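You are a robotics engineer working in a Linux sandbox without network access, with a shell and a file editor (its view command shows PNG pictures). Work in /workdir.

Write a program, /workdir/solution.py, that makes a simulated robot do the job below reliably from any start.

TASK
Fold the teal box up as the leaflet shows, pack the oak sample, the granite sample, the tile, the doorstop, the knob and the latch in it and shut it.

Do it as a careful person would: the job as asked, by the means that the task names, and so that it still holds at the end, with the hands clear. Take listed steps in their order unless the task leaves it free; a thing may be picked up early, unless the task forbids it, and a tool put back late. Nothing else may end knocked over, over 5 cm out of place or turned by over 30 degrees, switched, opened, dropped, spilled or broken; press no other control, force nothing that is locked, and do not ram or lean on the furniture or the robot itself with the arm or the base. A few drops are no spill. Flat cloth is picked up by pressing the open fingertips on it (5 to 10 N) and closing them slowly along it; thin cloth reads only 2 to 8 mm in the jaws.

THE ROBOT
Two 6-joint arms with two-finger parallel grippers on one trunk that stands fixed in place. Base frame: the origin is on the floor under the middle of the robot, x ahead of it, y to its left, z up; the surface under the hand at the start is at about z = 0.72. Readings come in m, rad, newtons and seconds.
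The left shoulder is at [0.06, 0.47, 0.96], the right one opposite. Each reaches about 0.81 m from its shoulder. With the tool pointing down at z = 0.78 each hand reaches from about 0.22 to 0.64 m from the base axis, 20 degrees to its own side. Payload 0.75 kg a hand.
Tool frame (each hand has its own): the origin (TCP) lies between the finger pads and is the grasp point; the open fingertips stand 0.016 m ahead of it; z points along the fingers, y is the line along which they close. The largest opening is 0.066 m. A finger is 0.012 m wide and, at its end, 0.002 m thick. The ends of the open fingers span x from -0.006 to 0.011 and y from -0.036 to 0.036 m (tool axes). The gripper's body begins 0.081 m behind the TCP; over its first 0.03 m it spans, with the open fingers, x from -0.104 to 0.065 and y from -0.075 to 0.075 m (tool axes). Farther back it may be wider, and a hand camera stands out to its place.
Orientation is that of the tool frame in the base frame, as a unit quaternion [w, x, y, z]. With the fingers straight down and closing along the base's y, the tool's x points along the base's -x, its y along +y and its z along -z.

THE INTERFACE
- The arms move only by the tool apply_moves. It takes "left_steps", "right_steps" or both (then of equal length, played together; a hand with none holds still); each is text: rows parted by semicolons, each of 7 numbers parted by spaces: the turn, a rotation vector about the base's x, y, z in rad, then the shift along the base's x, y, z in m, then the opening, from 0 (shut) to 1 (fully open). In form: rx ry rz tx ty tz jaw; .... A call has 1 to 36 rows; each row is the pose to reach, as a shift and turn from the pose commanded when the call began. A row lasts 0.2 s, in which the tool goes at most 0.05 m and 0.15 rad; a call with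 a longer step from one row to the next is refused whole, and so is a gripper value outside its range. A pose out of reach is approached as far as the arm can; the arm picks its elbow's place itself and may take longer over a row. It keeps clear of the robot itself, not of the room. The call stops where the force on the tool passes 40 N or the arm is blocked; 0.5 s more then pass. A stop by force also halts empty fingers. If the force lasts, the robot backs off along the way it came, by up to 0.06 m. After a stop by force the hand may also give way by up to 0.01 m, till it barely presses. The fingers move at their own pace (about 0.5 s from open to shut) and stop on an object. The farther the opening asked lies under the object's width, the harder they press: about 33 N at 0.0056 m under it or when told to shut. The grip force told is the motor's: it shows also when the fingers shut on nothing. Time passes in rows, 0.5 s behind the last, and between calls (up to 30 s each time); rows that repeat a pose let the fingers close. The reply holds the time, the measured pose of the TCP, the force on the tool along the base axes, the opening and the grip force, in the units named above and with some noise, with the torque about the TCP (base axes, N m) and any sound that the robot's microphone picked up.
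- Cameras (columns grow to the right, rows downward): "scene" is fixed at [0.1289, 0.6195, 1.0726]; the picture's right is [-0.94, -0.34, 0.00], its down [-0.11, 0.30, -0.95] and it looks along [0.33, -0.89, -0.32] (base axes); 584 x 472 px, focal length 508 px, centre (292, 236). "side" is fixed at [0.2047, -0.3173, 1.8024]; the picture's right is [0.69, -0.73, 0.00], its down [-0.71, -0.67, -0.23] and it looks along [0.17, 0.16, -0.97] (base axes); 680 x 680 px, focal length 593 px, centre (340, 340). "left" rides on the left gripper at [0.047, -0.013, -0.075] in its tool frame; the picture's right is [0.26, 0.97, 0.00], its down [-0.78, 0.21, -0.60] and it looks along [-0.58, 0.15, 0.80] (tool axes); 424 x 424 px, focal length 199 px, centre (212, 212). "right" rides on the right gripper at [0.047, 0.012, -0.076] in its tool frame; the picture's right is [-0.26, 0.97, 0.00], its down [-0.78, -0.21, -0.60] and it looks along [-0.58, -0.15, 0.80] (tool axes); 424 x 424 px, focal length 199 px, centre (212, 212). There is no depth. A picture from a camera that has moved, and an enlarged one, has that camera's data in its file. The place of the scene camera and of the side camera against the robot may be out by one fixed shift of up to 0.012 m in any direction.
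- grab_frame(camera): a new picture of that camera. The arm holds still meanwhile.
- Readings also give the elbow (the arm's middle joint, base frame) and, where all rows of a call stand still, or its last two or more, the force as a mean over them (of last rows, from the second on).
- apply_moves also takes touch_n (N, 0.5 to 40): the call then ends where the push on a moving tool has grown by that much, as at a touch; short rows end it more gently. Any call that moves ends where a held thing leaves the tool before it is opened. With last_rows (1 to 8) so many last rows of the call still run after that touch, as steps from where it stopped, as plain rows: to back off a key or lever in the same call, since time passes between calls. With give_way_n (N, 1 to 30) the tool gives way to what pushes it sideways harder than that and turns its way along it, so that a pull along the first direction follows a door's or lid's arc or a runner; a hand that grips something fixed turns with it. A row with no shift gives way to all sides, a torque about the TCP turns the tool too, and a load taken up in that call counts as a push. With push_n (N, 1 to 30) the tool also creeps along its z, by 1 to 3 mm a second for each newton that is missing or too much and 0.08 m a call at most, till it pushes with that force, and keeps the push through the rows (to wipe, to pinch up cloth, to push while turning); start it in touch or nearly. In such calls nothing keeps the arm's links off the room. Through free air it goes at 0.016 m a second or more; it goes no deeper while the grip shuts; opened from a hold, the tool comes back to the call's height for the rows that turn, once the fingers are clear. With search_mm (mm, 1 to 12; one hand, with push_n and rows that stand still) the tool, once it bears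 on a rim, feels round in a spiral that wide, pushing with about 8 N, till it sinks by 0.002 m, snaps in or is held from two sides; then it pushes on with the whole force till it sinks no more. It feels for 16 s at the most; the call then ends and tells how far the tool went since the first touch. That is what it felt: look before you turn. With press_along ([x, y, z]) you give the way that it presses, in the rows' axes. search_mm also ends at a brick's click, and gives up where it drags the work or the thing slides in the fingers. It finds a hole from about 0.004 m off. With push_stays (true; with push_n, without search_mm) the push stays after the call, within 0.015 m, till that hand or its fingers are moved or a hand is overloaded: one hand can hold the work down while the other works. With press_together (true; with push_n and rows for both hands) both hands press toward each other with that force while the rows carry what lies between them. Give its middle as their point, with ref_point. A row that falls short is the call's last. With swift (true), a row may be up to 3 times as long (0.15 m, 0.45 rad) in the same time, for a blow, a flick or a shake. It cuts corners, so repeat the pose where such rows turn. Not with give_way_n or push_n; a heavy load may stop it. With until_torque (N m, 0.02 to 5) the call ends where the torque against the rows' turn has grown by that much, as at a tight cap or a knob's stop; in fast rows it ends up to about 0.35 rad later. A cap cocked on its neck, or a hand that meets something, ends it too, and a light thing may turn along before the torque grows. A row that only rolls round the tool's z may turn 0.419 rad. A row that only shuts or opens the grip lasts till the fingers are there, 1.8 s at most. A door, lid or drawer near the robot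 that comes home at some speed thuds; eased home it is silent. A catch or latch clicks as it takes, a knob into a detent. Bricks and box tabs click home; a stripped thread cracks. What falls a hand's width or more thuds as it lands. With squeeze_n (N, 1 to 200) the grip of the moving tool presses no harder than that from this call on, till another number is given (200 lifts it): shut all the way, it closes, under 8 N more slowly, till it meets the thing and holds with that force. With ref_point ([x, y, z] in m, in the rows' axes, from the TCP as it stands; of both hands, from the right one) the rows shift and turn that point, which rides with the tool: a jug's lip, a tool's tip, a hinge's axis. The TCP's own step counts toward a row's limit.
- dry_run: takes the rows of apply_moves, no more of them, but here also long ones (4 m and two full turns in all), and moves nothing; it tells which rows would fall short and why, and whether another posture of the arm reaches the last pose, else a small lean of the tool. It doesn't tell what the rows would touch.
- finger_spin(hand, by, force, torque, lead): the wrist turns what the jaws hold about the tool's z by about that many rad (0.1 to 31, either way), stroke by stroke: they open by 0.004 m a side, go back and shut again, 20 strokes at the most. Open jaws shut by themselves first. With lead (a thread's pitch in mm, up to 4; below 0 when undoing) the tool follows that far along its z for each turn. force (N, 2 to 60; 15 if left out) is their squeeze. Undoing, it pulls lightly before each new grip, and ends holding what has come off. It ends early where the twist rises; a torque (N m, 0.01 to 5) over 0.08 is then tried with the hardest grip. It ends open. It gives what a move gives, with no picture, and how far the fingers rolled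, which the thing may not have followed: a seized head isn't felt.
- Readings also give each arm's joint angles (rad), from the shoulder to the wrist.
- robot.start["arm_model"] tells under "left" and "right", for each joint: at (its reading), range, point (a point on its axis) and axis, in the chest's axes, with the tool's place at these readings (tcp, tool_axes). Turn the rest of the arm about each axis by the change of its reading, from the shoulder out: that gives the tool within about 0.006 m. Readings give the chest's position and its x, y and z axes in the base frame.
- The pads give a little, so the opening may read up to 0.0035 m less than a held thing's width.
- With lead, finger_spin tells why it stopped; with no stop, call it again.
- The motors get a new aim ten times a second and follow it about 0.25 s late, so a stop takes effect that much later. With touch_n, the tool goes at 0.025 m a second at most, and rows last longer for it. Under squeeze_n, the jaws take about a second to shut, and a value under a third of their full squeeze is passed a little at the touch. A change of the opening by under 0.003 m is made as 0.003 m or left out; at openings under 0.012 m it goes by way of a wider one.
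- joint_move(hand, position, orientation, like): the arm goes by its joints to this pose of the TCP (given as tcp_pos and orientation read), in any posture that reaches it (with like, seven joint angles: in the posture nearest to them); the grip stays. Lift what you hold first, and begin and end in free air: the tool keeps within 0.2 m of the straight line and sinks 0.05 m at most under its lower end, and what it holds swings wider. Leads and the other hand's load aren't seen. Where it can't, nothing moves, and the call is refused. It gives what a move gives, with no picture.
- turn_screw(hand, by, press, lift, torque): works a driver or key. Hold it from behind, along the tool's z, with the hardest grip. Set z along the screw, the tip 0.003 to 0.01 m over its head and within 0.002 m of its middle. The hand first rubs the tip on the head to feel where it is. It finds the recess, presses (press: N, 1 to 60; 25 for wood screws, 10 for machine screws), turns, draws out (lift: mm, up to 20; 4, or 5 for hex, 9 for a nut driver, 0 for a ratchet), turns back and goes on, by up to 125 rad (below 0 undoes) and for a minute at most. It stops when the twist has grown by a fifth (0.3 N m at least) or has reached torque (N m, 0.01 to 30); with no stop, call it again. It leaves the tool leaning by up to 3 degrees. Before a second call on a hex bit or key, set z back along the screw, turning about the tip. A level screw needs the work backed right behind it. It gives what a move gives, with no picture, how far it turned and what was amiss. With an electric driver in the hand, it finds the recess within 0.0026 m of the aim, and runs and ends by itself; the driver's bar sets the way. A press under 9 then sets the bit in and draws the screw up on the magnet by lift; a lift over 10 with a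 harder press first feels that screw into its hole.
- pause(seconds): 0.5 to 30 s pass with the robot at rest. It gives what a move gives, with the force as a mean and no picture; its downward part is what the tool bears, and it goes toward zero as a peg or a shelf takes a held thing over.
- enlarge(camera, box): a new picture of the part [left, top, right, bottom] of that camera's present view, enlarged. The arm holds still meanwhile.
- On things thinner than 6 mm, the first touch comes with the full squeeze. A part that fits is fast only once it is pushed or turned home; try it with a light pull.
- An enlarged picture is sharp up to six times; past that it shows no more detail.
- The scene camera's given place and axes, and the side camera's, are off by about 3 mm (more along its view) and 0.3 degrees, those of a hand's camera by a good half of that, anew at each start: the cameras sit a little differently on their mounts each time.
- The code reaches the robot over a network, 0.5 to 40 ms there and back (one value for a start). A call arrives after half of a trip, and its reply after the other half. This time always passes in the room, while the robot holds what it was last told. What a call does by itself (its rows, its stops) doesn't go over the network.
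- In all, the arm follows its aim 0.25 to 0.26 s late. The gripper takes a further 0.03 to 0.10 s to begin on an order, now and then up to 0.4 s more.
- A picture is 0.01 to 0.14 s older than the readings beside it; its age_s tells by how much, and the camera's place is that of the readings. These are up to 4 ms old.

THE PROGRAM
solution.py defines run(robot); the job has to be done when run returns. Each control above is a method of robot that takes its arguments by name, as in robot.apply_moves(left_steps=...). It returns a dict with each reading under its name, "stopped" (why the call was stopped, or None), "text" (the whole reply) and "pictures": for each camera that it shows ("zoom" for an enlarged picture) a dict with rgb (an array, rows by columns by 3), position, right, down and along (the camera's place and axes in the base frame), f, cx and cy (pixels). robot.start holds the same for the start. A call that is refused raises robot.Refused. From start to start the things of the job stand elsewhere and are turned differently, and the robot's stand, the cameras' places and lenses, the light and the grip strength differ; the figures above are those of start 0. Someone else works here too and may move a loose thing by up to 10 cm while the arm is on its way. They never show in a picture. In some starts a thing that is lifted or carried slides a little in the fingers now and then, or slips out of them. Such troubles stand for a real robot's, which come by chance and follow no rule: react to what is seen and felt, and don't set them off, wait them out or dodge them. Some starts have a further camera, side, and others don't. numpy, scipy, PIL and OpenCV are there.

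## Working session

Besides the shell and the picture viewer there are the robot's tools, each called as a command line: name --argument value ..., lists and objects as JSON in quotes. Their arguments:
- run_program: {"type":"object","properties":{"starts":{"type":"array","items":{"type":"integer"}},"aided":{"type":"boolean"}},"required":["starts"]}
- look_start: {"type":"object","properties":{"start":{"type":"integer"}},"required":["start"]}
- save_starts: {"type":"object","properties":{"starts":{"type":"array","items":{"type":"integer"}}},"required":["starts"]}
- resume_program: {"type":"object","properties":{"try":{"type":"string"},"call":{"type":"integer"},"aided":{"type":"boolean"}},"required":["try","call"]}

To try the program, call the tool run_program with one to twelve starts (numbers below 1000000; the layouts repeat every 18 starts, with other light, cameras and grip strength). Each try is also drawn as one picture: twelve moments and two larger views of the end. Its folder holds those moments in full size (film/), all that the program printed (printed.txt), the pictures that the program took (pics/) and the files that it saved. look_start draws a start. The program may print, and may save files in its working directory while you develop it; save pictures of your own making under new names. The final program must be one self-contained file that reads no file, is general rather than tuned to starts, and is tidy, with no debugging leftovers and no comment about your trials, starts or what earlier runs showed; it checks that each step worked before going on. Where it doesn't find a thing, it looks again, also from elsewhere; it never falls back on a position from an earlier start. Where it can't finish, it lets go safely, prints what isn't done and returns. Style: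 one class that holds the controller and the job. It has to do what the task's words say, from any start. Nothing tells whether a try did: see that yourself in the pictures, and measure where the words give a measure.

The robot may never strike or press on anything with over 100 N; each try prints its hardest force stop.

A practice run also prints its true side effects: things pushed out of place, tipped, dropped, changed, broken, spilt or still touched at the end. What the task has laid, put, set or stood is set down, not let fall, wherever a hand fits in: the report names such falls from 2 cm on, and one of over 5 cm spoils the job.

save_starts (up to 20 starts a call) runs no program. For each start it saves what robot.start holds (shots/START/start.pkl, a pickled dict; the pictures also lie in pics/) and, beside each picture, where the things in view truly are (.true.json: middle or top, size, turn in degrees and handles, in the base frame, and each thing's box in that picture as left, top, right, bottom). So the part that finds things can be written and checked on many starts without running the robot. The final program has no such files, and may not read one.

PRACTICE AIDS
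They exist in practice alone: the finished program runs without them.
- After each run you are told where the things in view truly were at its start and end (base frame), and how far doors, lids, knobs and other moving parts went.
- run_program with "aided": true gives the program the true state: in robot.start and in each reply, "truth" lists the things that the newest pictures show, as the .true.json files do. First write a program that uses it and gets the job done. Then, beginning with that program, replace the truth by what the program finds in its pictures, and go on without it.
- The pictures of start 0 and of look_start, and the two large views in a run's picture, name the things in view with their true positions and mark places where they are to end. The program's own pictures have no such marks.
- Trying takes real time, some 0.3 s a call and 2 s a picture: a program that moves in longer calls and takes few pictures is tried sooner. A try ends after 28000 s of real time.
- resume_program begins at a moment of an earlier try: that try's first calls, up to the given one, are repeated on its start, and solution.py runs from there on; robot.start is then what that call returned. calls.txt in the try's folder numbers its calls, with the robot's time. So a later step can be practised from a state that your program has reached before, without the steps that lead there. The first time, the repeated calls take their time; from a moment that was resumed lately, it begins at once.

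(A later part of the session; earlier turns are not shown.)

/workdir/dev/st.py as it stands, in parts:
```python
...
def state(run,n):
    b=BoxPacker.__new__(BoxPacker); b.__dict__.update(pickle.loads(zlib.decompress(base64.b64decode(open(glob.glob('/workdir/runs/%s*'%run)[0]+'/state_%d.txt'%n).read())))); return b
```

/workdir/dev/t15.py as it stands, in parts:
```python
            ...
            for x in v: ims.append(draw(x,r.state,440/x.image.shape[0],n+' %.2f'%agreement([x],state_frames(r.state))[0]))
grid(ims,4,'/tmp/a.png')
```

run_program --starts '[125,126,127,128,129,130,131,132,133,134]'

```text
start 125: the program ran to its end; ended at 1543 s after 824 calls; force stops 0; side effects: none; picture: runs/094_start125/film.png
truly, at the start (base frame, m): teal box middle [0.519, -0.284, 0.721], turned 178.0 degrees; oak sample middle [0.415, -0.026, 0.729], turned 165.0 degrees; teal box inside top [0.519, -0.285, 0.723], turned 178.0 degrees; granite sample middle [0.42, 0.156, 0.729], turned -56.0 degrees; tile middle [0.591, 0.223, 0.729], turned 135.0 degrees; doorstop middle [0.422, 0.051, 0.731], turned 51.0 degrees; knob middle [0.64, 0.118, 0.731], turned 144.0 degrees; latch middle [0.532, 0.133, 0.73], turned -165.0 degrees; teal box right front ear middle [0.403, -0.151, 0.721], turned to -0.0 degrees (shut 90.0, open 0.0); teal box right side middle [0.398, -0.279, 0.721], turned to 0.0 degrees (shut 90.0, open 0.0); teal box front wall middle [0.524, -0.157, 0.721], turned to 0.0 degrees (shut 90.0, open 0.0); teal box wall top middle [0.525, -0.13, 0.721], turned to 0.0 degrees (shut 90.0, open 0.0); teal box inner wall middle [0.526, -0.102, 0.721], turned to 0.0 degrees (shut 90.0, open 0.0); teal box right back ear middle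 [0.393, -0.404, 0.722], turned to 0.0 degrees (shut 90.0, open 0.0); teal box back wall middle [0.514, -0.41, 0.721], turned to -0.0 degrees (shut 90.0, open 0.0); teal box left front ear middle [0.645, -0.161, 0.722], turned to 0.0 degrees (shut 90.0, open 0.0)
truly, at the end (base frame, m): teal box middle [0.406, -0.159, 0.721], turned -178.0 degrees; oak sample middle [0.358, -0.217, 0.732], turned -88.0 degrees; teal box inside top [0.406, -0.161, 0.723], turned -178.0 degrees; granite sample middle [0.454, -0.116, 0.732], turned -88.0 degrees; tile middle [0.351, -0.117, 0.732], turned 92.0 degrees; doorstop middle [0.46, -0.214, 0.734], turned 154.0 degrees; knob middle [0.459, -0.17, 0.734], turned 98.0 degrees; latch middle [0.408, -0.169, 0.733], turned 93.0 degrees; teal box right back ear middle [0.34, -0.259, 0.746], turned to 90.0 degrees (shut 90.0, open 0.0); teal box back wall middle [0.41, -0.261, 0.746], turned to 89.2 degrees (shut 90.0, open 0.0); teal box left back ear middle [0.479, -0.255, 0.746], turned to 89.8 degrees (shut 90.0, open 0.0); teal box lid middle [0.407, -0.165, 0.767], turned to 92.8 degrees (shut 90.0, open 0.0); teal box right lid wing middle [0.314, -0.165, 0.748], turned to 89.2 degrees (shut 90.0, open 0.0); teal box right side middle [0.31, -0.162, 0.746], turned to 89.5 degrees (shut 90.0, open 0.0); teal box left lid wing middle [0.499, -0.159, 0.748], turned to 89.1 degrees (shut 90.0, open 0.0); teal box left side middle [0.503, -0.156, 0.746], turned to 89.5 degrees (shut 90.0, open 0.0)
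truly, parts that move: teal box right front ear turns from 90 (shut) to 0 (open) degrees: -0 at the start, -5.7 to 157 on the way, 89.6 at the end; teal box right side turns from 90 (shut) to 0 (open) degrees: 0 at the start, -0.1 to 138.2 on the way, 89.5 at the end; teal box front wall turns from 90 (shut) to 0 (open) degrees: 0 at the start, -1.1 to 90.7 on the way, 89.4 at the end; teal box wall top turns from 90 (shut) to 0 (open) degrees: 0 at the start, -0.2 to 98.5 on the way, 86.5 at the end; teal box inner wall turns from 90 (shut) to 0 (open) degrees: 0 at the start, 0 to 109.1 on the way, 92.7 at the end; teal box right back ear turns from 90 (shut) to 0 (open) degrees: 0 at the start, -5.7 to 158 on the way, 90 at the end; teal box back wall turns from 90 (shut) to 0 (open) degrees: -0 at the start, -0.4 to 89.2 on the way, 89.2 at the end; teal box left front ear turns from 90 (shut) to 0 (open) degrees: 0 at the start, -8.4 to 158.2 on the way, 89.6 at the end
The box is folded, packed and shut.

start 126: the program ran to its end; ended at 1442 s after 731 calls; force stops 0; side effects: none; picture: runs/094_start126/film.png
truly, at the start (base frame, m): teal box middle [0.379, -0.295, 0.721], turned 168.0 degrees; oak sample middle [0.353, 0.124, 0.729], turned -48.0 degrees; teal box inside top [0.378, -0.296, 0.723], turned 168.0 degrees; granite sample middle [0.447, 0.144, 0.729], turned -120.0 degrees; tile middle [0.473, 0.002, 0.729], turned -15.0 degrees; doorstop middle [0.322, -0.051, 0.731], turned 122.0 degrees; knob middle [0.556, -0.05, 0.731], turned 93.0 degrees; latch middle [0.618, 0.115, 0.73], turned -141.0 degrees; teal box front wall middle [0.405, -0.171, 0.721], turned to -0.0 degrees (shut 90.0, open 0.0); teal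 box wall top middle [0.411, -0.144, 0.721], turned to -0.0 degrees (shut 90.0, open 0.0); teal box right front ear middle [0.287, -0.145, 0.721], turned to -0.0 degrees (shut 90.0, open 0.0); teal box inner wall middle [0.417, -0.117, 0.721], turned to 0.0 degrees (shut 90.0, open 0.0); teal box right side middle [0.26, -0.269, 0.721], turned to 0.0 degrees (shut 90.0, open 0.0); teal box left front ear middle [0.524, -0.196, 0.721], turned to -0.0 degrees (shut 90.0, open 0.0); teal box left side middle [0.497, -0.32, 0.721], turned to 0.0 degrees (shut 90.0, open 0.0); teal box back wall middle [0.352, -0.418, 0.721], turned to -0.0 degrees (shut 90.0, open 0.0)
truly, at the end (base frame, m): teal box middle [0.356, -0.083, 0.721], turned -158.0 degrees; oak sample middle [0.332, -0.154, 0.732], turned 114.0 degrees; teal box inside top [0.357, -0.085, 0.723], turned -158.0 degrees; granite sample middle [0.295, -0.067, 0.732], turned 112.0 degrees; tile middle [0.383, -0.024, 0.732], turned 113.0 degrees; doorstop middle [0.431, -0.118, 0.734], turned 4.0 degrees; knob middle [0.41, -0.077, 0.734], turned 37.0 degrees; latch middle [0.364, -0.101, 0.733], turned 113.0 degrees; teal box right back ear middle [0.33, -0.2, 0.746], turned to 90.5 degrees (shut 90.0, open 0.0); teal box back wall middle [0.395, -0.178, 0.746], turned to 87.5 degrees (shut 90.0, open 0.0); teal box right lid wing middle [0.273, -0.122, 0.751], turned to 89.7 degrees (shut 90.0, open 0.0); teal box right side middle [0.267, -0.12, 0.746], turned to 89.5 degrees (shut 90.0, open 0.0); teal box left back ear middle [0.458, -0.147, 0.746], turned to 90.5 degrees (shut 90.0, open 0.0); teal box lid middle [0.359, -0.09, 0.771], turned to 92.4 degrees (shut 90.0, open 0.0)
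truly, parts that move: teal box front wall turns from 90 (shut) to 0 (open) degrees: -0 at the start, -1.6 to 90.8 on the way, 89.5 at the end; teal box wall top turns from 90 (shut) to 0 (open) degrees: -0 at the start, -0.2 to 105.1 on the way, 81.7 at the end; teal box right front ear turns from 90 (shut) to 0 (open) degrees: -0 at the start, -7.7 to 158.1 on the way, 89.6 at the end; teal box inner wall turns from 90 (shut) to 0 (open) degrees: 0 at the start, 0 to 108.9 on the way, 97.4 at the end; teal box right side turns from 90 (shut) to 0 (open) degrees: 0 at the start, -0.8 to 139.2 on the way, 89.5 at the end; teal box left front ear turns from 90 (shut) to 0 (open) degrees: -0 at the start, -9.4 to 157.5 on the way, 89.6 at the end; teal box left side turns from 90 (shut) to 0 (open) degrees: 0 at the start, 0 to 139.7 on the way, 88.7 at the end; teal box back wall turns from 90 (shut) to 0 (open) degrees: -0 at the start, -0.9 to 87.5 on the way, 87.5 at the end
pack did not work: stopped in row 5 (left hand): the held thing left the tool; the commanded pose is now the measured one
bend wing did not work: stopped in row 1 (right hand): the held thing left the tool; the commanded pose is now the measured one
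The box is folded, packed and shut.

start 127: the program ran to its end; ended at 1479 s after 770 calls; force stops 0; side effects: none; picture: runs/094_start127/film.png
truly, at the start (base frame, m): teal box middle [0.466, -0.304, 0.721], turned 163.0 degrees; oak sample middle [0.311, -0.078, 0.729], turned 119.0 degrees; teal box inside top [0.465, -0.305, 0.723], turned 163.0 degrees; granite sample middle [0.558, 0.08, 0.729], turned 3.0 degrees; tile middle [0.412, 0.08, 0.729], turned -104.0 degrees; doorstop middle [0.423, -0.055, 0.731], turned -2.0 degrees; knob middle [0.254, 0.062, 0.731], turned -50.0 degrees; latch middle [0.524, -0.024, 0.73], turned 71.0 degrees; teal box right side middle [0.35, -0.268, 0.721], turned to 0.0 degrees (shut 90.0, open 0.0); teal box right back ear middle [0.313, -0.388, 0.721], turned to 0.0 degrees (shut 90.0, open 0.0); teal box back wall middle [0.429, -0.424, 0.721], turned to -0.0 degrees (shut 90.0, open 0.0); teal box right front ear middle [0.388, -0.146, 0.721], turned to -0.0 degrees (shut 90.0, open 0.0); teal box front wall middle [0.503, -0.183, 0.721], turned to -0.0 degrees (shut 90.0, open 0.0); teal box left side middle [0.582, -0.339, 0.721], turned to 0.0 degrees (shut 90.0, open 0.0); teal box right lid wing middle [0.286, -0.51, 0.721], turned to 0.0 degrees (shut 90.0, open 0.0); teal box wall top middle [0.511, -0.156, 0.721], turned to -0.0 degrees (shut 90.0, open 0.0)
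truly, at the end (base frame, m): teal box middle [0.345, -0.105, 0.721], turned -172.0 degrees; oak sample middle [0.389, -0.059, 0.732], turned 98.0 degrees; teal box inside top [0.346, -0.107, 0.723], turned -172.0 degrees; granite sample middle [0.306, -0.163, 0.732], turned -83.0 degrees; tile middle [0.288, -0.071, 0.732], turned -83.0 degrees; doorstop middle [0.406, -0.155, 0.734], turned -15.0 degrees; knob middle [0.394, -0.116, 0.734], turned -42.0 degrees; latch middle [0.348, -0.113, 0.733], turned -82.0 degrees; teal box right back ear middle [0.29, -0.211, 0.746], turned to 90.9 degrees (shut 90.0, open 0.0); teal box back wall middle [0.359, -0.207, 0.746], turned to 87.6 degrees (shut 90.0, open 0.0); teal box left back ear middle [0.427, -0.193, 0.746], turned to 90.9 degrees (shut 90.0, open 0.0); teal box lid middle [0.346, -0.112, 0.77], turned to 92.4 degrees (shut 90.0, open 0.0); teal box right lid wing middle [0.254, -0.121, 0.751], turned to 88.7 degrees (shut 90.0, open 0.0); teal box right side middle [0.249, -0.118, 0.746], turned to 89.5 degrees (shut 90.0, open 0.0)
truly, parts that move: teal box right side turns from 90 (shut) to 0 (open) degrees: 0 at the start, -0.1 to 137.9 on the way, 89.5 at the end; teal box right back ear turns from 90 (shut) to 0 (open) degrees: 0 at the start, -5.2 to 157.2 on the way, 90.9 at the end; teal box back wall turns from 90 (shut) to 0 (open) degrees: -0 at the start, -0.8 to 87.6 on the way, 87.6 at the end; teal box right front ear turns from 90 (shut) to 0 (open) degrees: -0 at the start, -4.9 to 156.7 on the way, 89.6 at the end; teal box front wall turns from 90 (shut) to 0 (open) degrees: -0 at the start, -1.5 to 90.5 on the way, 89.5 at the end; teal box left side turns from 90 (shut) to 0 (open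) degrees: 0 at the start, -0.1 to 140.1 on the way, 88.7 at the end; teal box right lid wing turns from 90 (shut) to 0 (open) degrees: 0 at the start, -1.4 to 148.4 on the way, 88.7 at the end; teal box wall top turns from 90 (shut) to 0 (open) degrees: -0 at the start, -0.1 to 110.6 on the way, 82.8 at the end
The box is folded, packed and shut.

start 128: the program ran to its end; ended at 1511 s after 778 calls; force stops 1, the hardest at 40 N; side effects: none; picture: runs/094_start128/film.png
truly, at the start (base frame, m): teal box middle [0.329, -0.356, 0.721], turned 142.0 degrees; oak sample middle [0.418, 0.023, 0.729], turned -2.0 degrees; teal box inside top [0.328, -0.357, 0.723], turned 142.0 degrees; granite sample middle [0.293, 0.13, 0.729], turned 3.0 degrees; tile middle [0.504, -0.048, 0.729], turned -86.0 degrees; doorstop middle [0.263, 0.044, 0.731], turned -35.0 degrees; knob middle [0.416, 0.11, 0.731], turned 92.0 degrees; latch middle [0.314, -0.068, 0.73], turned 143.0 degrees; teal box front wall middle [0.406, -0.256, 0.721], turned to -0.0 degrees (shut 90.0, open 0.0); teal box left front ear middle [0.502, -0.328, 0.721], turned to -0.0 degrees (shut 90.0, open 0.0); teal box wall top middle [0.423, -0.233, 0.721], turned to -0.0 degrees (shut 90.0, open 0.0); teal box inner wall middle [0.439, -0.212, 0.721], turned to 0.0 degrees (shut 90.0, open 0.0); teal box left side middle [0.425, -0.43, 0.721], turned to 0.0 degrees (shut 90.0, open 0.0); sample box leaflet middle [0.654, -0.369, 0.853], turned -87.0 degrees; teal box right front ear middle [0.31, -0.181, 0.721], turned to -0.0 degrees (shut 90.0, open 0.0); teal box right side middle [0.233, -0.282, 0.721], turned to 0.0 degrees (shut 90.0, open 0.0)
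truly, at the end (base frame, m): teal box middle [0.409, -0.196, 0.721], turned 180.0 degrees; oak sample middle [0.358, -0.255, 0.732], turned -89.0 degrees; teal box inside top [0.409, -0.198, 0.723], turned 180.0 degrees; granite sample middle [0.46, -0.149, 0.732], turned -89.0 degrees; tile middle [0.358, -0.154, 0.732], turned 91.0 degrees; doorstop middle [0.466, -0.257, 0.734], turned 111.0 degrees; knob middle [0.459, -0.21, 0.734], turned 143.0 degrees; latch middle [0.411, -0.199, 0.733], turned 90.0 degrees; teal box right back ear middle [0.34, -0.294, 0.746], turned to 91.1 degrees (shut 90.0, open 0.0); teal box back wall middle [0.409, -0.299, 0.746], turned to 87.6 degrees (shut 90.0, open 0.0); teal box lid middle [0.409, -0.203, 0.772], turned to 91.6 degrees (shut 90.0, open 0.0); teal box right lid wing middle [0.317, -0.2, 0.753], turned to 88.8 degrees (shut 90.0, open 0.0); teal box left back ear middle [0.478, -0.294, 0.746], turned to 91.2 degrees (shut 90.0, open 0.0); teal box right side middle [0.312, -0.196, 0.746], turned to 89.5 degrees (shut 90.0, open 0.0); teal box left lid wing middle [0.501, -0.2, 0.753], turned to 90.1 degrees (shut 90.0, open 0.0); teal box left side middle [0.506, -0.197, 0.746], turned to 89.5 degrees (shut 90.0, open 0.0)
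truly, parts that move: teal box front wall turns from 90 (shut) to 0 (open) degrees: -0 at the start, -1.6 to 90.5 on the way, 89.5 at the end; teal box left front ear turns from 90 (shut) to 0 (open) degrees: -0 at the start, -9.9 to 158.6 on the way, 89.6 at the end; teal box wall top turns from 90 (shut) to 0 (open) degrees: -0 at the start, -0.2 to 104.6 on the way, 81.9 at the end; teal box inner wall turns from 90 (shut) to 0 (open) degrees: 0 at the start, 0 to 108.9 on the way, 97.2 at the end; teal box left side turns from 90 (shut) to 0 (open) degrees: 0 at the start, -0.1 to 140.7 on the way, 89.5 at the end; teal box right front ear turns from 90 (shut) to 0 (open) degrees: -0 at the start, -8.8 to 157.5 on the way, 89.6 at the end; teal box right side turns from 90 (shut) to 0 (open) degrees: 0 at the start, -0.3 to 140.2 on the way, 89.5 at the end; teal box back wall turns from 90 (shut) to 0 (open) degrees: -0 at the start, -0.7 to 87.6 on the way, 87.6 at the end
tip ear did not work: stopped in row 3 (right hand): the held thing left the tool; the commanded pose is now the measured one
pack did not work: stopped in row 6 (right hand): the held thing left the tool; the commanded pose is now the measured one
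The box is folded, packed and shut.

start 129: the program ran to its end; ended at 1361 s after 692 calls; force stops 0; side effects: none; picture: runs/094_start129/film.png
truly, at the start (base frame, m): teal box middle [0.367, -0.092, 0.721], turned -158.0 degrees; oak sample middle [0.277, 0.293, 0.729], turned 31.0 degrees; teal box inside top [0.368, -0.094, 0.723], turned -158.0 degrees; granite sample middle [0.437, 0.394, 0.729], turned -49.0 degrees; tile middle [0.593, 0.184, 0.729], turned 82.0 degrees; doorstop middle [0.347, 0.387, 0.731], turned 165.0 degrees; knob middle [0.327, 0.209, 0.731], turned -171.0 degrees; latch middle [0.418, 0.268, 0.73], turned 136.0 degrees; teal box front wall middle [0.319, 0.024, 0.721], turned to -0.0 degrees (shut 90.0, open 0.0); teal box wall top middle [0.308, 0.05, 0.721], turned to -0.0 degrees (shut 90.0, open 0.0); teal box inner wall middle [0.298, 0.075, 0.721], turned to 0.0 degrees (shut 90.0, open 0.0); teal box left front ear middle [0.43, 0.072, 0.721], turned to -0.0 degrees (shut 90.0, open 0.0); teal box left side middle [0.479, -0.046, 0.721], turned to 0.0 degrees (shut 90.0, open 0.0); teal box right front ear middle [0.207, -0.021, 0.721], turned to -0.0 degrees (shut 90.0, open 0.0); teal box right side middle [0.255, -0.139, 0.721], turned to 0.0 degrees (shut 90.0, open 0.0); teal box back wall middle [0.415, -0.209, 0.721], turned to -0.0 degrees (shut 90.0, open 0.0)
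truly, at the end (base frame, m): teal box middle [0.371, -0.097, 0.721], turned -162.0 degrees; oak sample middle [0.339, -0.163, 0.732], turned 106.0 degrees; teal box inside top [0.371, -0.099, 0.723], turned -162.0 degrees; granite sample middle [0.309, -0.074, 0.732], turned -72.0 degrees; tile middle [0.404, -0.039, 0.732], turned 106.0 degrees; doorstop middle [0.442, -0.14, 0.734], turned -77.0 degrees; knob middle [0.423, -0.094, 0.734], turned -34.0 degrees; latch middle [0.373, -0.101, 0.733], turned -73.0 degrees; teal box right back ear middle [0.335, -0.212, 0.746], turned to 90.9 degrees (shut 90.0, open 0.0); teal box back wall middle [0.402, -0.194, 0.746], turned to 89.1 degrees (shut 90.0, open 0.0); teal box right lid wing middle [0.284, -0.128, 0.749], turned to 91.1 degrees (shut 90.0, open 0.0); teal box right side middle [0.279, -0.127, 0.746], turned to 89.3 degrees (shut 90.0, open 0.0); teal box left back ear middle [0.467, -0.169, 0.746], turned to 90.7 degrees (shut 90.0, open 0.0); teal box lid middle [0.372, -0.103, 0.769], turned to 92.0 degrees (shut 90.0, open 0.0)
truly, parts that move: teal box front wall turns from 90 (shut) to 0 (open) degrees: -0 at the start, -2.3 to 90.5 on the way, 89.5 at the end; teal box wall top turns from 90 (shut) to 0 (open) degrees: -0 at the start, -0.1 to 98.4 on the way, 79 at the end; teal box inner wall turns from 90 (shut) to 0 (open) degrees: 0 at the start, 0 to 109 on the way, 100 at the end; teal box left front ear turns from 90 (shut) to 0 (open) degrees: -0 at the start, -9.3 to 157.2 on the way, 89.6 at the end; teal box left side turns from 90 (shut) to 0 (open) degrees: 0 at the start, 0 to 139.7 on the way, 88.6 at the end; teal box right front ear turns from 90 (shut) to 0 (open) degrees: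 -0 at the start, -6.1 to 157.4 on the way, 89.6 at the end; teal box right side turns from 90 (shut) to 0 (open) degrees: 0 at the start, -0.3 to 138.6 on the way, 89.3 at the end; teal box back wall turns from 90 (shut) to 0 (open) degrees: -0 at the start, -1 to 89.1 on the way, 89.1 at the end
turn ears did not work: the box is not where it was
start back did not work: the box is not where it was
The box is folded, packed and shut.

start 130: the program ran to its end; ended at 1606 s after 844 calls; force stops 0; side effects: none; picture: runs/094_start130/film.png
truly, at the start (base frame, m): teal box middle [0.335, -0.306, 0.721], turned 160.0 degrees; oak sample middle [0.491, -0.029, 0.729], turned -56.0 degrees; teal box inside top [0.334, -0.307, 0.723], turned 160.0 degrees; granite sample middle [0.238, 0.051, 0.729], turned -150.0 degrees; tile middle [0.431, 0.186, 0.729], turned 157.0 degrees; doorstop middle [0.583, -0.036, 0.731], turned -178.0 degrees; knob middle [0.415, 0.103, 0.731], turned 134.0 degrees; latch middle [0.355, -0.017, 0.73], turned -174.0 degrees; teal box front wall middle [0.379, -0.187, 0.721], turned to -0.0 degrees (shut 90.0, open 0.0); teal box wall top middle [0.388, -0.161, 0.721], turned to -0.0 degrees (shut 90.0, open 0.0); teal box inner wall middle [0.398, -0.136, 0.721], turned to 0.0 degrees (shut 90.0, open 0.0); teal box right front ear middle [0.266, -0.144, 0.721], turned to -0.0 degrees (shut 90.0, open 0.0); teal box left front ear middle [0.493, -0.228, 0.721], turned to -0.0 degrees (shut 90.0, open 0.0); teal box right side middle [0.221, -0.264, 0.721], turned to 0.0 degrees (shut 90.0, open 0.0); teal box left side middle [0.448, -0.348, 0.721], turned to 0.0 degrees (shut 90.0, open 0.0); sample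 box leaflet middle [0.637, -0.347, 0.853], turned -91.0 degrees
truly, at the end (base frame, m): teal box middle [0.4, -0.221, 0.721], turned 180.0 degrees; oak sample middle [0.352, -0.278, 0.732], turned -92.0 degrees; teal box inside top [0.4, -0.223, 0.723], turned 180.0 degrees; granite sample middle [0.45, -0.178, 0.732], turned -90.0 degrees; tile middle [0.351, -0.175, 0.732], turned 89.0 degrees; doorstop middle [0.454, -0.278, 0.734], turned 82.0 degrees; knob middle [0.449, -0.234, 0.734], turned -106.0 degrees; latch middle [0.402, -0.228, 0.733], turned -91.0 degrees; teal box right back ear middle [0.33, -0.318, 0.746], turned to 91.4 degrees (shut 90.0, open 0.0); teal box back wall middle [0.399, -0.324, 0.746], turned to 87.6 degrees (shut 90.0, open 0.0); teal box lid middle [0.4, -0.228, 0.771], turned to 91.8 degrees (shut 90.0, open 0.0); teal box right lid wing middle [0.308, -0.224, 0.752], turned to 89.4 degrees (shut 90.0, open 0.0); teal box left back ear middle [0.468, -0.319, 0.746], turned to 91.4 degrees (shut 90.0, open 0.0); teal box right side middle [0.303, -0.22, 0.746], turned to 89.5 degrees (shut 90.0, open 0.0); teal box left lid wing middle [0.492, -0.225, 0.752], turned to 89.4 degrees (shut 90.0, open 0.0); teal box left side middle [0.497, -0.222, 0.746], turned to 89.5 degrees (shut 90.0, open 0.0)
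truly, parts that move: teal box front wall turns from 90 (shut) to 0 (open) degrees: -0 at the start, -0.3 to 91.3 on the way, 89.5 at the end; teal box wall top turns from 90 (shut) to 0 (open) degrees: -0 at the start, -0.6 to 98.4 on the way, 79.2 at the end; teal box inner wall turns from 90 (shut) to 0 (open) degrees: 0 at the start, 0 to 108.9 on the way, 99.8 at the end; teal box right front ear turns from 90 (shut) to 0 (open) degrees: -0 at the start, -6.8 to 156.7 on the way, 89.6 at the end; teal box left front ear turns from 90 (shut) to 0 (open) degrees: -0 at the start, -7.9 to 158.4 on the way, 89.6 at the end; teal box right side turns from 90 (shut) to 0 (open) degrees: 0 at the start, -0.1 to 138.8 on the way, 89.5 at the end; teal box left side turns from 90 (shut) to 0 (open) degrees: 0 at the start, -0.1 to 139.8 on the way, 89.5 at the end; teal box back wall turns from 90 (shut) to 0 (open) degrees: -0 at the start, -0.4 to 87.6 on the way, 87.6 at the end
roll in did not work: the left hand holds 0.0 mm
The box is folded, packed and shut.

start 131: the program ran to its end; ended at 1386 s after 721 calls; force stops 0; side effects: none; picture: runs/094_start131/film.png
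truly, at the start (base frame, m): teal box middle [0.34, -0.156, 0.721], turned -167.0 degrees; oak sample middle [0.373, 0.221, 0.729], turned -10.0 degrees; teal box inside top [0.34, -0.158, 0.723], turned -167.0 degrees; granite sample middle [0.613, 0.169, 0.729], turned 45.0 degrees; tile middle [0.476, 0.22, 0.729], turned 139.0 degrees; doorstop middle [0.562, 0.071, 0.731], turned -97.0 degrees; knob middle [0.304, 0.282, 0.731], turned -83.0 degrees; latch middle [0.423, 0.123, 0.73], turned 14.0 degrees; teal box left side middle [0.458, -0.129, 0.721], turned to 0.0 degrees (shut 90.0, open 0.0); teal box front wall middle [0.311, -0.033, 0.721], turned to -0.0 degrees (shut 90.0, open 0.0); teal box left front ear middle [0.429, -0.005, 0.721], turned to -0.0 degrees (shut 90.0, open 0.0); teal box back wall middle [0.368, -0.279, 0.721], turned to -0.0 degrees (shut 90.0, open 0.0); teal box left back ear middle [0.486, -0.251, 0.721], turned to 0.0 degrees (shut 90.0, open 0.0); teal box wall top middle [0.305, -0.006, 0.721], turned to -0.0 degrees (shut 90.0, open 0.0); teal box right side middle [0.222, -0.184, 0.721], turned to 0.0 degrees (shut 90.0, open 0.0); teal box inner wall middle [0.298, 0.02, 0.721], turned to 0.0 degrees (shut 90.0, open 0.0)
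truly, at the end (base frame, m): teal box middle [0.362, -0.103, 0.721], turned -164.0 degrees; oak sample middle [0.398, -0.046, 0.732], turned 105.0 degrees; teal box inside top [0.362, -0.104, 0.723], turned -164.0 degrees; granite sample middle [0.327, -0.157, 0.732], turned -68.0 degrees; tile middle [0.302, -0.075, 0.732], turned 106.0 degrees; doorstop middle [0.428, -0.141, 0.734], turned -101.0 degrees; knob middle [0.411, -0.099, 0.734], turned 55.0 degrees; latch middle [0.363, -0.107, 0.733], turned -73.0 degrees; teal box right back ear middle [0.323, -0.217, 0.746], turned to 89.7 degrees (shut 90.0, open 0.0); teal box back wall middle [0.39, -0.2, 0.746], turned to 90.2 degrees (shut 90.0, open 0.0); teal box left back ear middle [0.456, -0.178, 0.746], turned to 89.7 degrees (shut 90.0, open 0.0); teal box right lid wing middle [0.274, -0.131, 0.748], turned to 89.3 degrees (shut 90.0, open 0.0); teal box right side middle [0.269, -0.13, 0.746], turned to 89.4 degrees (shut 90.0, open 0.0); teal box lid middle [0.363, -0.107, 0.767], turned to 91.8 degrees (shut 90.0, open 0.0)
truly, parts that move: teal box left side turns from 90 (shut) to 0 (open) degrees: 0 at the start, -0.2 to 139.9 on the way, 89.1 at the end; teal box front wall turns from 90 (shut) to 0 (open) degrees: -0 at the start, -1.7 to 90.9 on the way, 89.4 at the end; teal box left front ear turns from 90 (shut) to 0 (open) degrees: -0 at the start, -8.2 to 158.9 on the way, 89.6 at the end; teal box back wall turns from 90 (shut) to 0 (open) degrees: -0 at the start, -1.2 to 90.2 on the way, 90.2 at the end; teal box left back ear turns from 90 (shut) to 0 (open) degrees: 0 at the start, -10.3 to 158 on the way, 89.7 at the end; teal box wall top turns from 90 (shut) to 0 (open) degrees: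 -0 at the start, -0.2 to 102 on the way, 88.4 at the end; teal box right side turns from 90 (shut) to 0 (open) degrees: 0 at the start, -0.1 to 139.1 on the way, 89.4 at the end; teal box inner wall turns from 90 (shut) to 0 (open) degrees: 0 at the start, 0 to 108.8 on the way, 90.8 at the end
The box is folded, packed and shut.

start 132: the program ran to its end; ended at 1550 s after 811 calls; force stops 1, the hardest at 40 N; side effects: none; picture: runs/094_start132/film.png
truly, at the start (base frame, m): teal box middle [0.447, -0.156, 0.721], turned -170.0 degrees; oak sample middle [0.268, 0.173, 0.729], turned -67.0 degrees; teal box inside top [0.447, -0.158, 0.723], turned -170.0 degrees; granite sample middle [0.565, 0.218, 0.729], turned -100.0 degrees; tile middle [0.437, 0.289, 0.729], turned 39.0 degrees; doorstop middle [0.36, 0.124, 0.731], turned -65.0 degrees; knob middle [0.588, 0.107, 0.731], turned -72.0 degrees; latch middle [0.464, 0.148, 0.73], turned 172.0 degrees; teal box right side middle [0.327, -0.177, 0.721], turned to 0.0 degrees (shut 90.0, open 0.0); teal box right front ear middle [0.306, -0.051, 0.721], turned to -0.0 degrees (shut 90.0, open 0.0); teal box front wall middle [0.425, -0.032, 0.721], turned to -0.0 degrees (shut 90.0, open 0.0); teal box wall top middle [0.421, -0.004, 0.721], turned to -0.0 degrees (shut 90.0, open 0.0); teal box inner wall middle [0.416, 0.023, 0.721], turned to 0.0 degrees (shut 90.0, open 0.0); teal box right back ear middle [0.349, -0.301, 0.721], turned to 0.0 degrees (shut 90.0, open 0.0); teal box back wall middle [0.468, -0.281, 0.721], turned to -0.0 degrees (shut 90.0, open 0.0); teal box left side middle [0.566, -0.136, 0.721], turned to 0.0 degrees (shut 90.0, open 0.0)
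truly, at the end (base frame, m): teal box middle [0.358, -0.082, 0.721], turned -155.0 degrees; oak sample middle [0.34, -0.158, 0.732], turned 114.0 degrees; teal box inside top [0.359, -0.084, 0.723], turned -155.0 degrees; granite sample middle [0.385, -0.026, 0.732], turned 116.0 degrees; tile middle [0.29, -0.069, 0.732], turned -64.0 degrees; doorstop middle [0.432, -0.115, 0.734], turned 21.0 degrees; knob middle [0.407, -0.073, 0.734], turned -27.0 degrees; latch middle [0.363, -0.092, 0.733], turned -63.0 degrees; teal box right back ear middle [0.336, -0.2, 0.746], turned to 91.2 degrees (shut 90.0, open 0.0); teal box back wall middle [0.401, -0.175, 0.746], turned to 89.7 degrees (shut 90.0, open 0.0); teal box right lid wing middle [0.275, -0.123, 0.748], turned to 88.6 degrees (shut 90.0, open 0.0); teal box right side middle [0.27, -0.123, 0.746], turned to 89.5 degrees (shut 90.0, open 0.0); teal box lid middle [0.36, -0.087, 0.767], turned to 92.2 degrees (shut 90.0, open 0.0); teal box left back ear middle [0.462, -0.142, 0.746], turned to 90.6 degrees (shut 90.0, open 0.0)
truly, parts that move: teal box right side turns from 90 (shut) to 0 (open) degrees: 0 at the start, -0.4 to 138 on the way, 89.5 at the end; teal box right front ear turns from 90 (shut) to 0 (open) degrees: -0 at the start, -5.2 to 157.9 on the way, 89.6 at the end; teal box front wall turns from 90 (shut) to 0 (open) degrees: -0 at the start, -2.3 to 90.5 on the way, 89.5 at the end; teal box wall top turns from 90 (shut) to 0 (open) degrees: -0 at the start, -0.1 to 110.6 on the way, 81.6 at the end; teal box inner wall turns from 90 (shut) to 0 (open) degrees: 0 at the start, 0 to 105.8 on the way, 97.4 at the end; teal box right back ear turns from 90 (shut) to 0 (open) degrees: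 0 at the start, -5.5 to 158.3 on the way, 91.2 at the end; teal box back wall turns from 90 (shut) to 0 (open) degrees: -0 at the start, -0.9 to 89.7 on the way, 89.7 at the end; teal box left side turns from 90 (shut) to 0 (open) degrees: 0 at the start, 0 to 140.7 on the way, 88.8 at the end
roll in did not work: stopped in row 2 (left hand): the force on the tool passed its limit at 40 N (the readings are from after the stop); the commanded pose is now the measured one
pack did not work: the left hand holds 0.0 mm
The box is folded, packed and shut.

start 133: the program ran to its end; ended at 1410 s after 739 calls; force stops 0; side effects: none; picture: runs/094_start133/film.png
truly, at the start (base frame, m): teal box middle [0.371, -0.232, 0.721], turned -157.0 degrees; oak sample middle [0.396, 0.089, 0.729], turned 101.0 degrees; teal box inside top [0.372, -0.233, 0.723], turned -157.0 degrees; granite sample middle [0.506, 0.188, 0.729], turned -92.0 degrees; tile middle [0.527, 0.022, 0.729], turned -156.0 degrees; doorstop middle [0.277, 0.03, 0.731], turned -13.0 degrees; knob middle [0.6, -0.05, 0.731], turned -174.0 degrees; latch middle [0.285, 0.139, 0.73], turned -127.0 degrees; teal box left side middle [0.483, -0.184, 0.721], turned to 0.0 degrees (shut 90.0, open 0.0); teal box front wall middle [0.322, -0.116, 0.721], turned to -0.0 degrees (shut 90.0, open 0.0); teal box left front ear middle [0.432, -0.067, 0.721], turned to -0.0 degrees (shut 90.0, open 0.0); teal box wall top middle [0.311, -0.09, 0.721], turned to -0.0 degrees (shut 90.0, open 0.0); teal box back wall middle [0.421, -0.348, 0.721], turned to -0.0 degrees (shut 90.0, open 0.0); teal box right side middle [0.26, -0.279, 0.721], turned to 0.0 degrees (shut 90.0, open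 0.0); teal box left back ear middle [0.532, -0.3, 0.721], turned to 0.0 degrees (shut 90.0, open 0.0); teal box inner wall middle [0.3, -0.065, 0.721], turned to 0.0 degrees (shut 90.0, open 0.0)
truly, at the end (base frame, m): teal box middle [0.379, -0.158, 0.721], turned -172.0 degrees; oak sample middle [0.324, -0.118, 0.732], turned -83.0 degrees; teal box inside top [0.379, -0.16, 0.723], turned -172.0 degrees; granite sample middle [0.42, -0.107, 0.732], turned -82.0 degrees; tile middle [0.339, -0.221, 0.732], turned -82.0 degrees; doorstop middle [0.437, -0.21, 0.734], turned -93.0 degrees; knob middle [0.432, -0.165, 0.734], turned -116.0 degrees; latch middle [0.377, -0.161, 0.733], turned -87.0 degrees; teal box back wall middle [0.393, -0.26, 0.746], turned to 87.5 degrees (shut 90.0, open 0.0); teal box left back ear middle [0.461, -0.245, 0.746], turned to 90.9 degrees (shut 90.0, open 0.0); teal box lid middle [0.38, -0.165, 0.772], turned to 91.5 degrees (shut 90.0, open 0.0); teal box right lid wing middle [0.288, -0.175, 0.753], turned to 89.6 degrees (shut 90.0, open 0.0); teal box right side middle [0.283, -0.172, 0.746], turned to 89.4 degrees (shut 90.0, open 0.0); teal box left lid wing middle [0.47, -0.148, 0.753], turned to 89.4 degrees (shut 90.0, open 0.0); teal box left side middle [0.474, -0.144, 0.746], turned to 89.4 degrees (shut 90.0, open 0.0); teal box wall top middle [0.365, -0.061, 0.771], turned to 80.0 degrees (shut 90.0, open 0.0)
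truly, parts that move: teal box left side turns from 90 (shut) to 0 (open) degrees: 0 at the start, -0.1 to 139.3 on the way, 89.4 at the end; teal box front wall turns from 90 (shut) to 0 (open) degrees: -0 at the start, -0.6 to 90.5 on the way, 89.5 at the end; teal box left front ear turns from 90 (shut) to 0 (open) degrees: -0 at the start, -8 to 158.8 on the way, 89.6 at the end; teal box wall top turns from 90 (shut) to 0 (open) degrees: -0 at the start, -1.1 to 103.4 on the way, 80 at the end; teal box back wall turns from 90 (shut) to 0 (open) degrees: -0 at the start, -0.6 to 87.5 on the way, 87.5 at the end; teal box right side turns from 90 (shut) to 0 (open) degrees: 0 at the start, -0.1 to 138.3 on the way, 89.4 at the end; teal box left back ear turns from 90 (shut) to 0 (open) degrees: 0 at the start, -7.2 to 158.9 on the way, 90.9 at the end; teal box inner wall turns from 90 (shut) to 0 (open) degrees: 0 at the start, 0 to 108.8 on the way, 99.1 at the end
curl rim did not work: the box is not where it was
pack did not work: the left hand holds 0.0 mm
The box is folded, packed and shut.

start 134: the program ran to its end; ended at 1373 s after 723 calls; force stops 0; side effects: none; picture: runs/094_start134/film.png
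truly, at the start (base frame, m): teal box middle [0.367, -0.185, 0.721], turned 153.0 degrees; oak sample middle [0.264, 0.211, 0.729], turned -100.0 degrees; teal box inside top [0.366, -0.186, 0.723], turned 153.0 degrees; granite sample middle [0.286, 0.102, 0.729], turned 27.0 degrees; tile middle [0.423, 0.148, 0.729], turned 83.0 degrees; doorstop middle [0.483, 0.235, 0.731], turned -178.0 degrees; knob middle [0.409, 0.263, 0.731], turned 176.0 degrees; latch middle [0.546, 0.055, 0.73], turned -29.0 degrees; teal box right front ear middle [0.316, -0.016, 0.721], turned to -0.0 degrees (shut 90.0, open 0.0); teal box front wall middle [0.424, -0.072, 0.721], turned to -0.0 degrees (shut 90.0, open 0.0); teal box right side middle [0.259, -0.13, 0.721], turned to 0.0 degrees (shut 90.0, open 0.0); teal box wall top middle [0.436, -0.047, 0.721], turned to -0.0 degrees (shut 90.0, open 0.0); teal box inner wall middle [0.449, -0.023, 0.721], turned to 0.0 degrees (shut 90.0, open 0.0); teal box left front ear middle [0.532, -0.126, 0.721], turned to -0.0 degrees (shut 90.0, open 0.0); teal box left side middle [0.475, -0.239, 0.721], turned to 0.0 degrees (shut 90.0, open 0.0); teal box right back ear middle [0.202, -0.242, 0.721], turned to 0.0 degrees (shut 90.0, open 0.0)
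truly, at the end (base frame, m): teal box middle [0.333, -0.089, 0.721], turned -156.0 degrees; oak sample middle [0.31, -0.16, 0.732], turned -67.0 degrees; teal box inside top [0.333, -0.091, 0.723], turned -156.0 degrees; granite sample middle [0.357, -0.028, 0.732], turned 114.0 degrees; tile middle [0.267, -0.071, 0.732], turned 115.0 degrees; doorstop middle [0.405, -0.127, 0.734], turned -53.0 degrees; knob middle [0.384, -0.08, 0.734], turned -69.0 degrees; latch middle [0.334, -0.097, 0.733], turned -66.0 degrees; teal box right back ear middle [0.309, -0.207, 0.746], turned to 90.6 degrees (shut 90.0, open 0.0); teal box back wall middle [0.374, -0.183, 0.746], turned to 87.5 degrees (shut 90.0, open 0.0); teal box right lid wing middle [0.249, -0.129, 0.753], turned to 89.0 degrees (shut 90.0, open 0.0); teal box right side middle [0.244, -0.128, 0.746], turned to 89.5 degrees (shut 90.0, open 0.0); teal box left back ear middle [0.435, -0.151, 0.746], turned to 90.7 degrees (shut 90.0, open 0.0); teal box lid middle [0.336, -0.096, 0.772], turned to 91.5 degrees (shut 90.0, open 0.0)
truly, parts that move: teal box right front ear turns from 90 (shut) to 0 (open) degrees: -0 at the start, -5.8 to 157 on the way, 89.6 at the end; teal box front wall turns from 90 (shut) to 0 (open) degrees: -0 at the start, -1.3 to 90.8 on the way, 89.5 at the end; teal box right side turns from 90 (shut) to 0 (open) degrees: 0 at the start, -0.7 to 138.2 on the way, 89.5 at the end; teal box wall top turns from 90 (shut) to 0 (open) degrees: -0 at the start, -0.2 to 101.8 on the way, 81.3 at the end; teal box inner wall turns from 90 (shut) to 0 (open) degrees: 0 at the start, 0 to 108.9 on the way, 97.8 at the end; teal box left front ear turns from 90 (shut) to 0 (open)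 degrees: -0 at the start, -6.9 to 158.4 on the way, 89.6 at the end; teal box left side turns from 90 (shut) to 0 (open) degrees: 0 at the start, -0.1 to 139.3 on the way, 88.8 at the end; teal box right back ear turns from 90 (shut) to 0 (open) degrees: 0 at the start, -5.8 to 158.5 on the way, 90.6 at the end
pack did not work: the left hand holds 0.0 mm
The box is folded, packed and shut.
```

View /workdir/runs/094_start134/film.png

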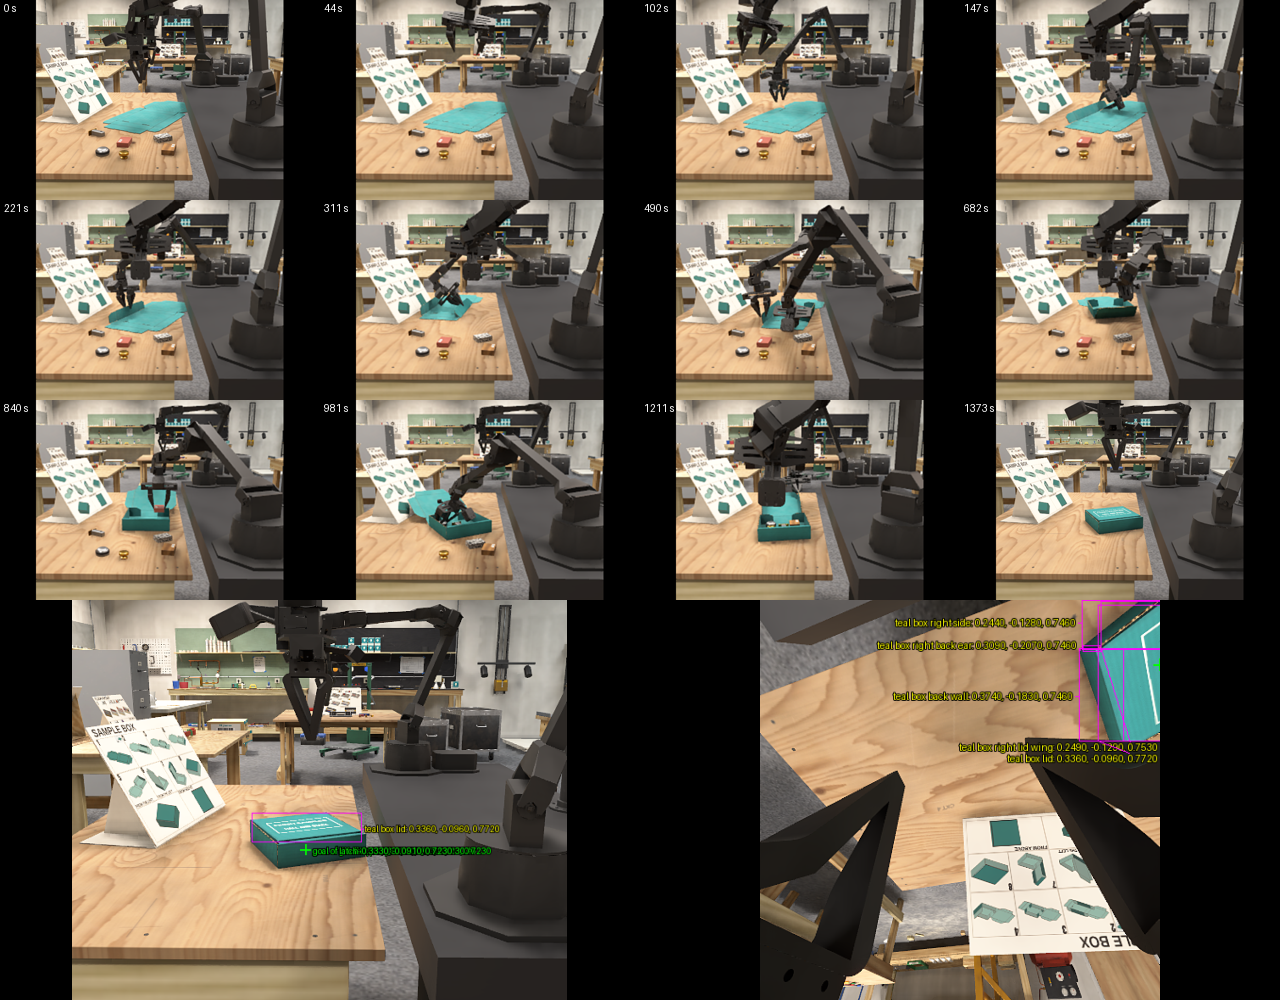

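```bash
cd /workdir/runs; ls 094_start134 094_start134/film
```

```text
094_start134:
calls.txt
film
film.png
pics
printed.txt
solution.py

094_start134/film:
00_0s.png
01_44s.png
02_102s.png
03_147s.png
04_221s.png
05_311s.png
06_490s.png
07_682s.png
08_840s.png
09_981s.png
10_1211s.png
11_1373s.png
```

```bash
cd /workdir/dev
cat > ends.py <<'E'
"""ends.py RUN: montage of the shut boxes in the last film frames"""
import sys,glob,cv2,numpy as np
tiles=[]
for d in sorted(glob.glob('/workdir/runs/%s*'%sys.argv[1])):
    im=cv2.imread(sorted(glob.glob(d+'/film/*.png'))[-1]); hsv=cv2.cvtColor(im,cv2.COLOR_BGR2HSV)
    m=((hsv[...,0]>75)&(hsv[...,0]<100)&(hsv[...,1]>90)).astype('uint8'); m[:im.shape[0]//3]=0
    n,l,s,c=cv2.connectedComponentsWithStats(cv2.morphologyEx(m,cv2.MORPH_CLOSE,np.ones((7,7))))
    x,y=c[1+s[1:,4].argmax()].astype(int); im=cv2.copyMakeBorder(im,90,90,90,90,0)
    t=cv2.resize(im[y+30:y+150,x:x+180],None,fx=2.2,fy=2.2,interpolation=cv2.INTER_CUBIC)
    cv2.putText(t,d.split('start')[-1],(4,20),0,0.7,(0,0,255),2); tiles.append(t)
while len(tiles)%4: tiles.append(tiles[0]*0)
cv2.imwrite('/tmp/a.png',np.vstack([np.hstack(tiles[i:i+4]) for i in range(0,len(tiles),4)]))
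E
python3 ends.py 094
```

```text
(no output)
```

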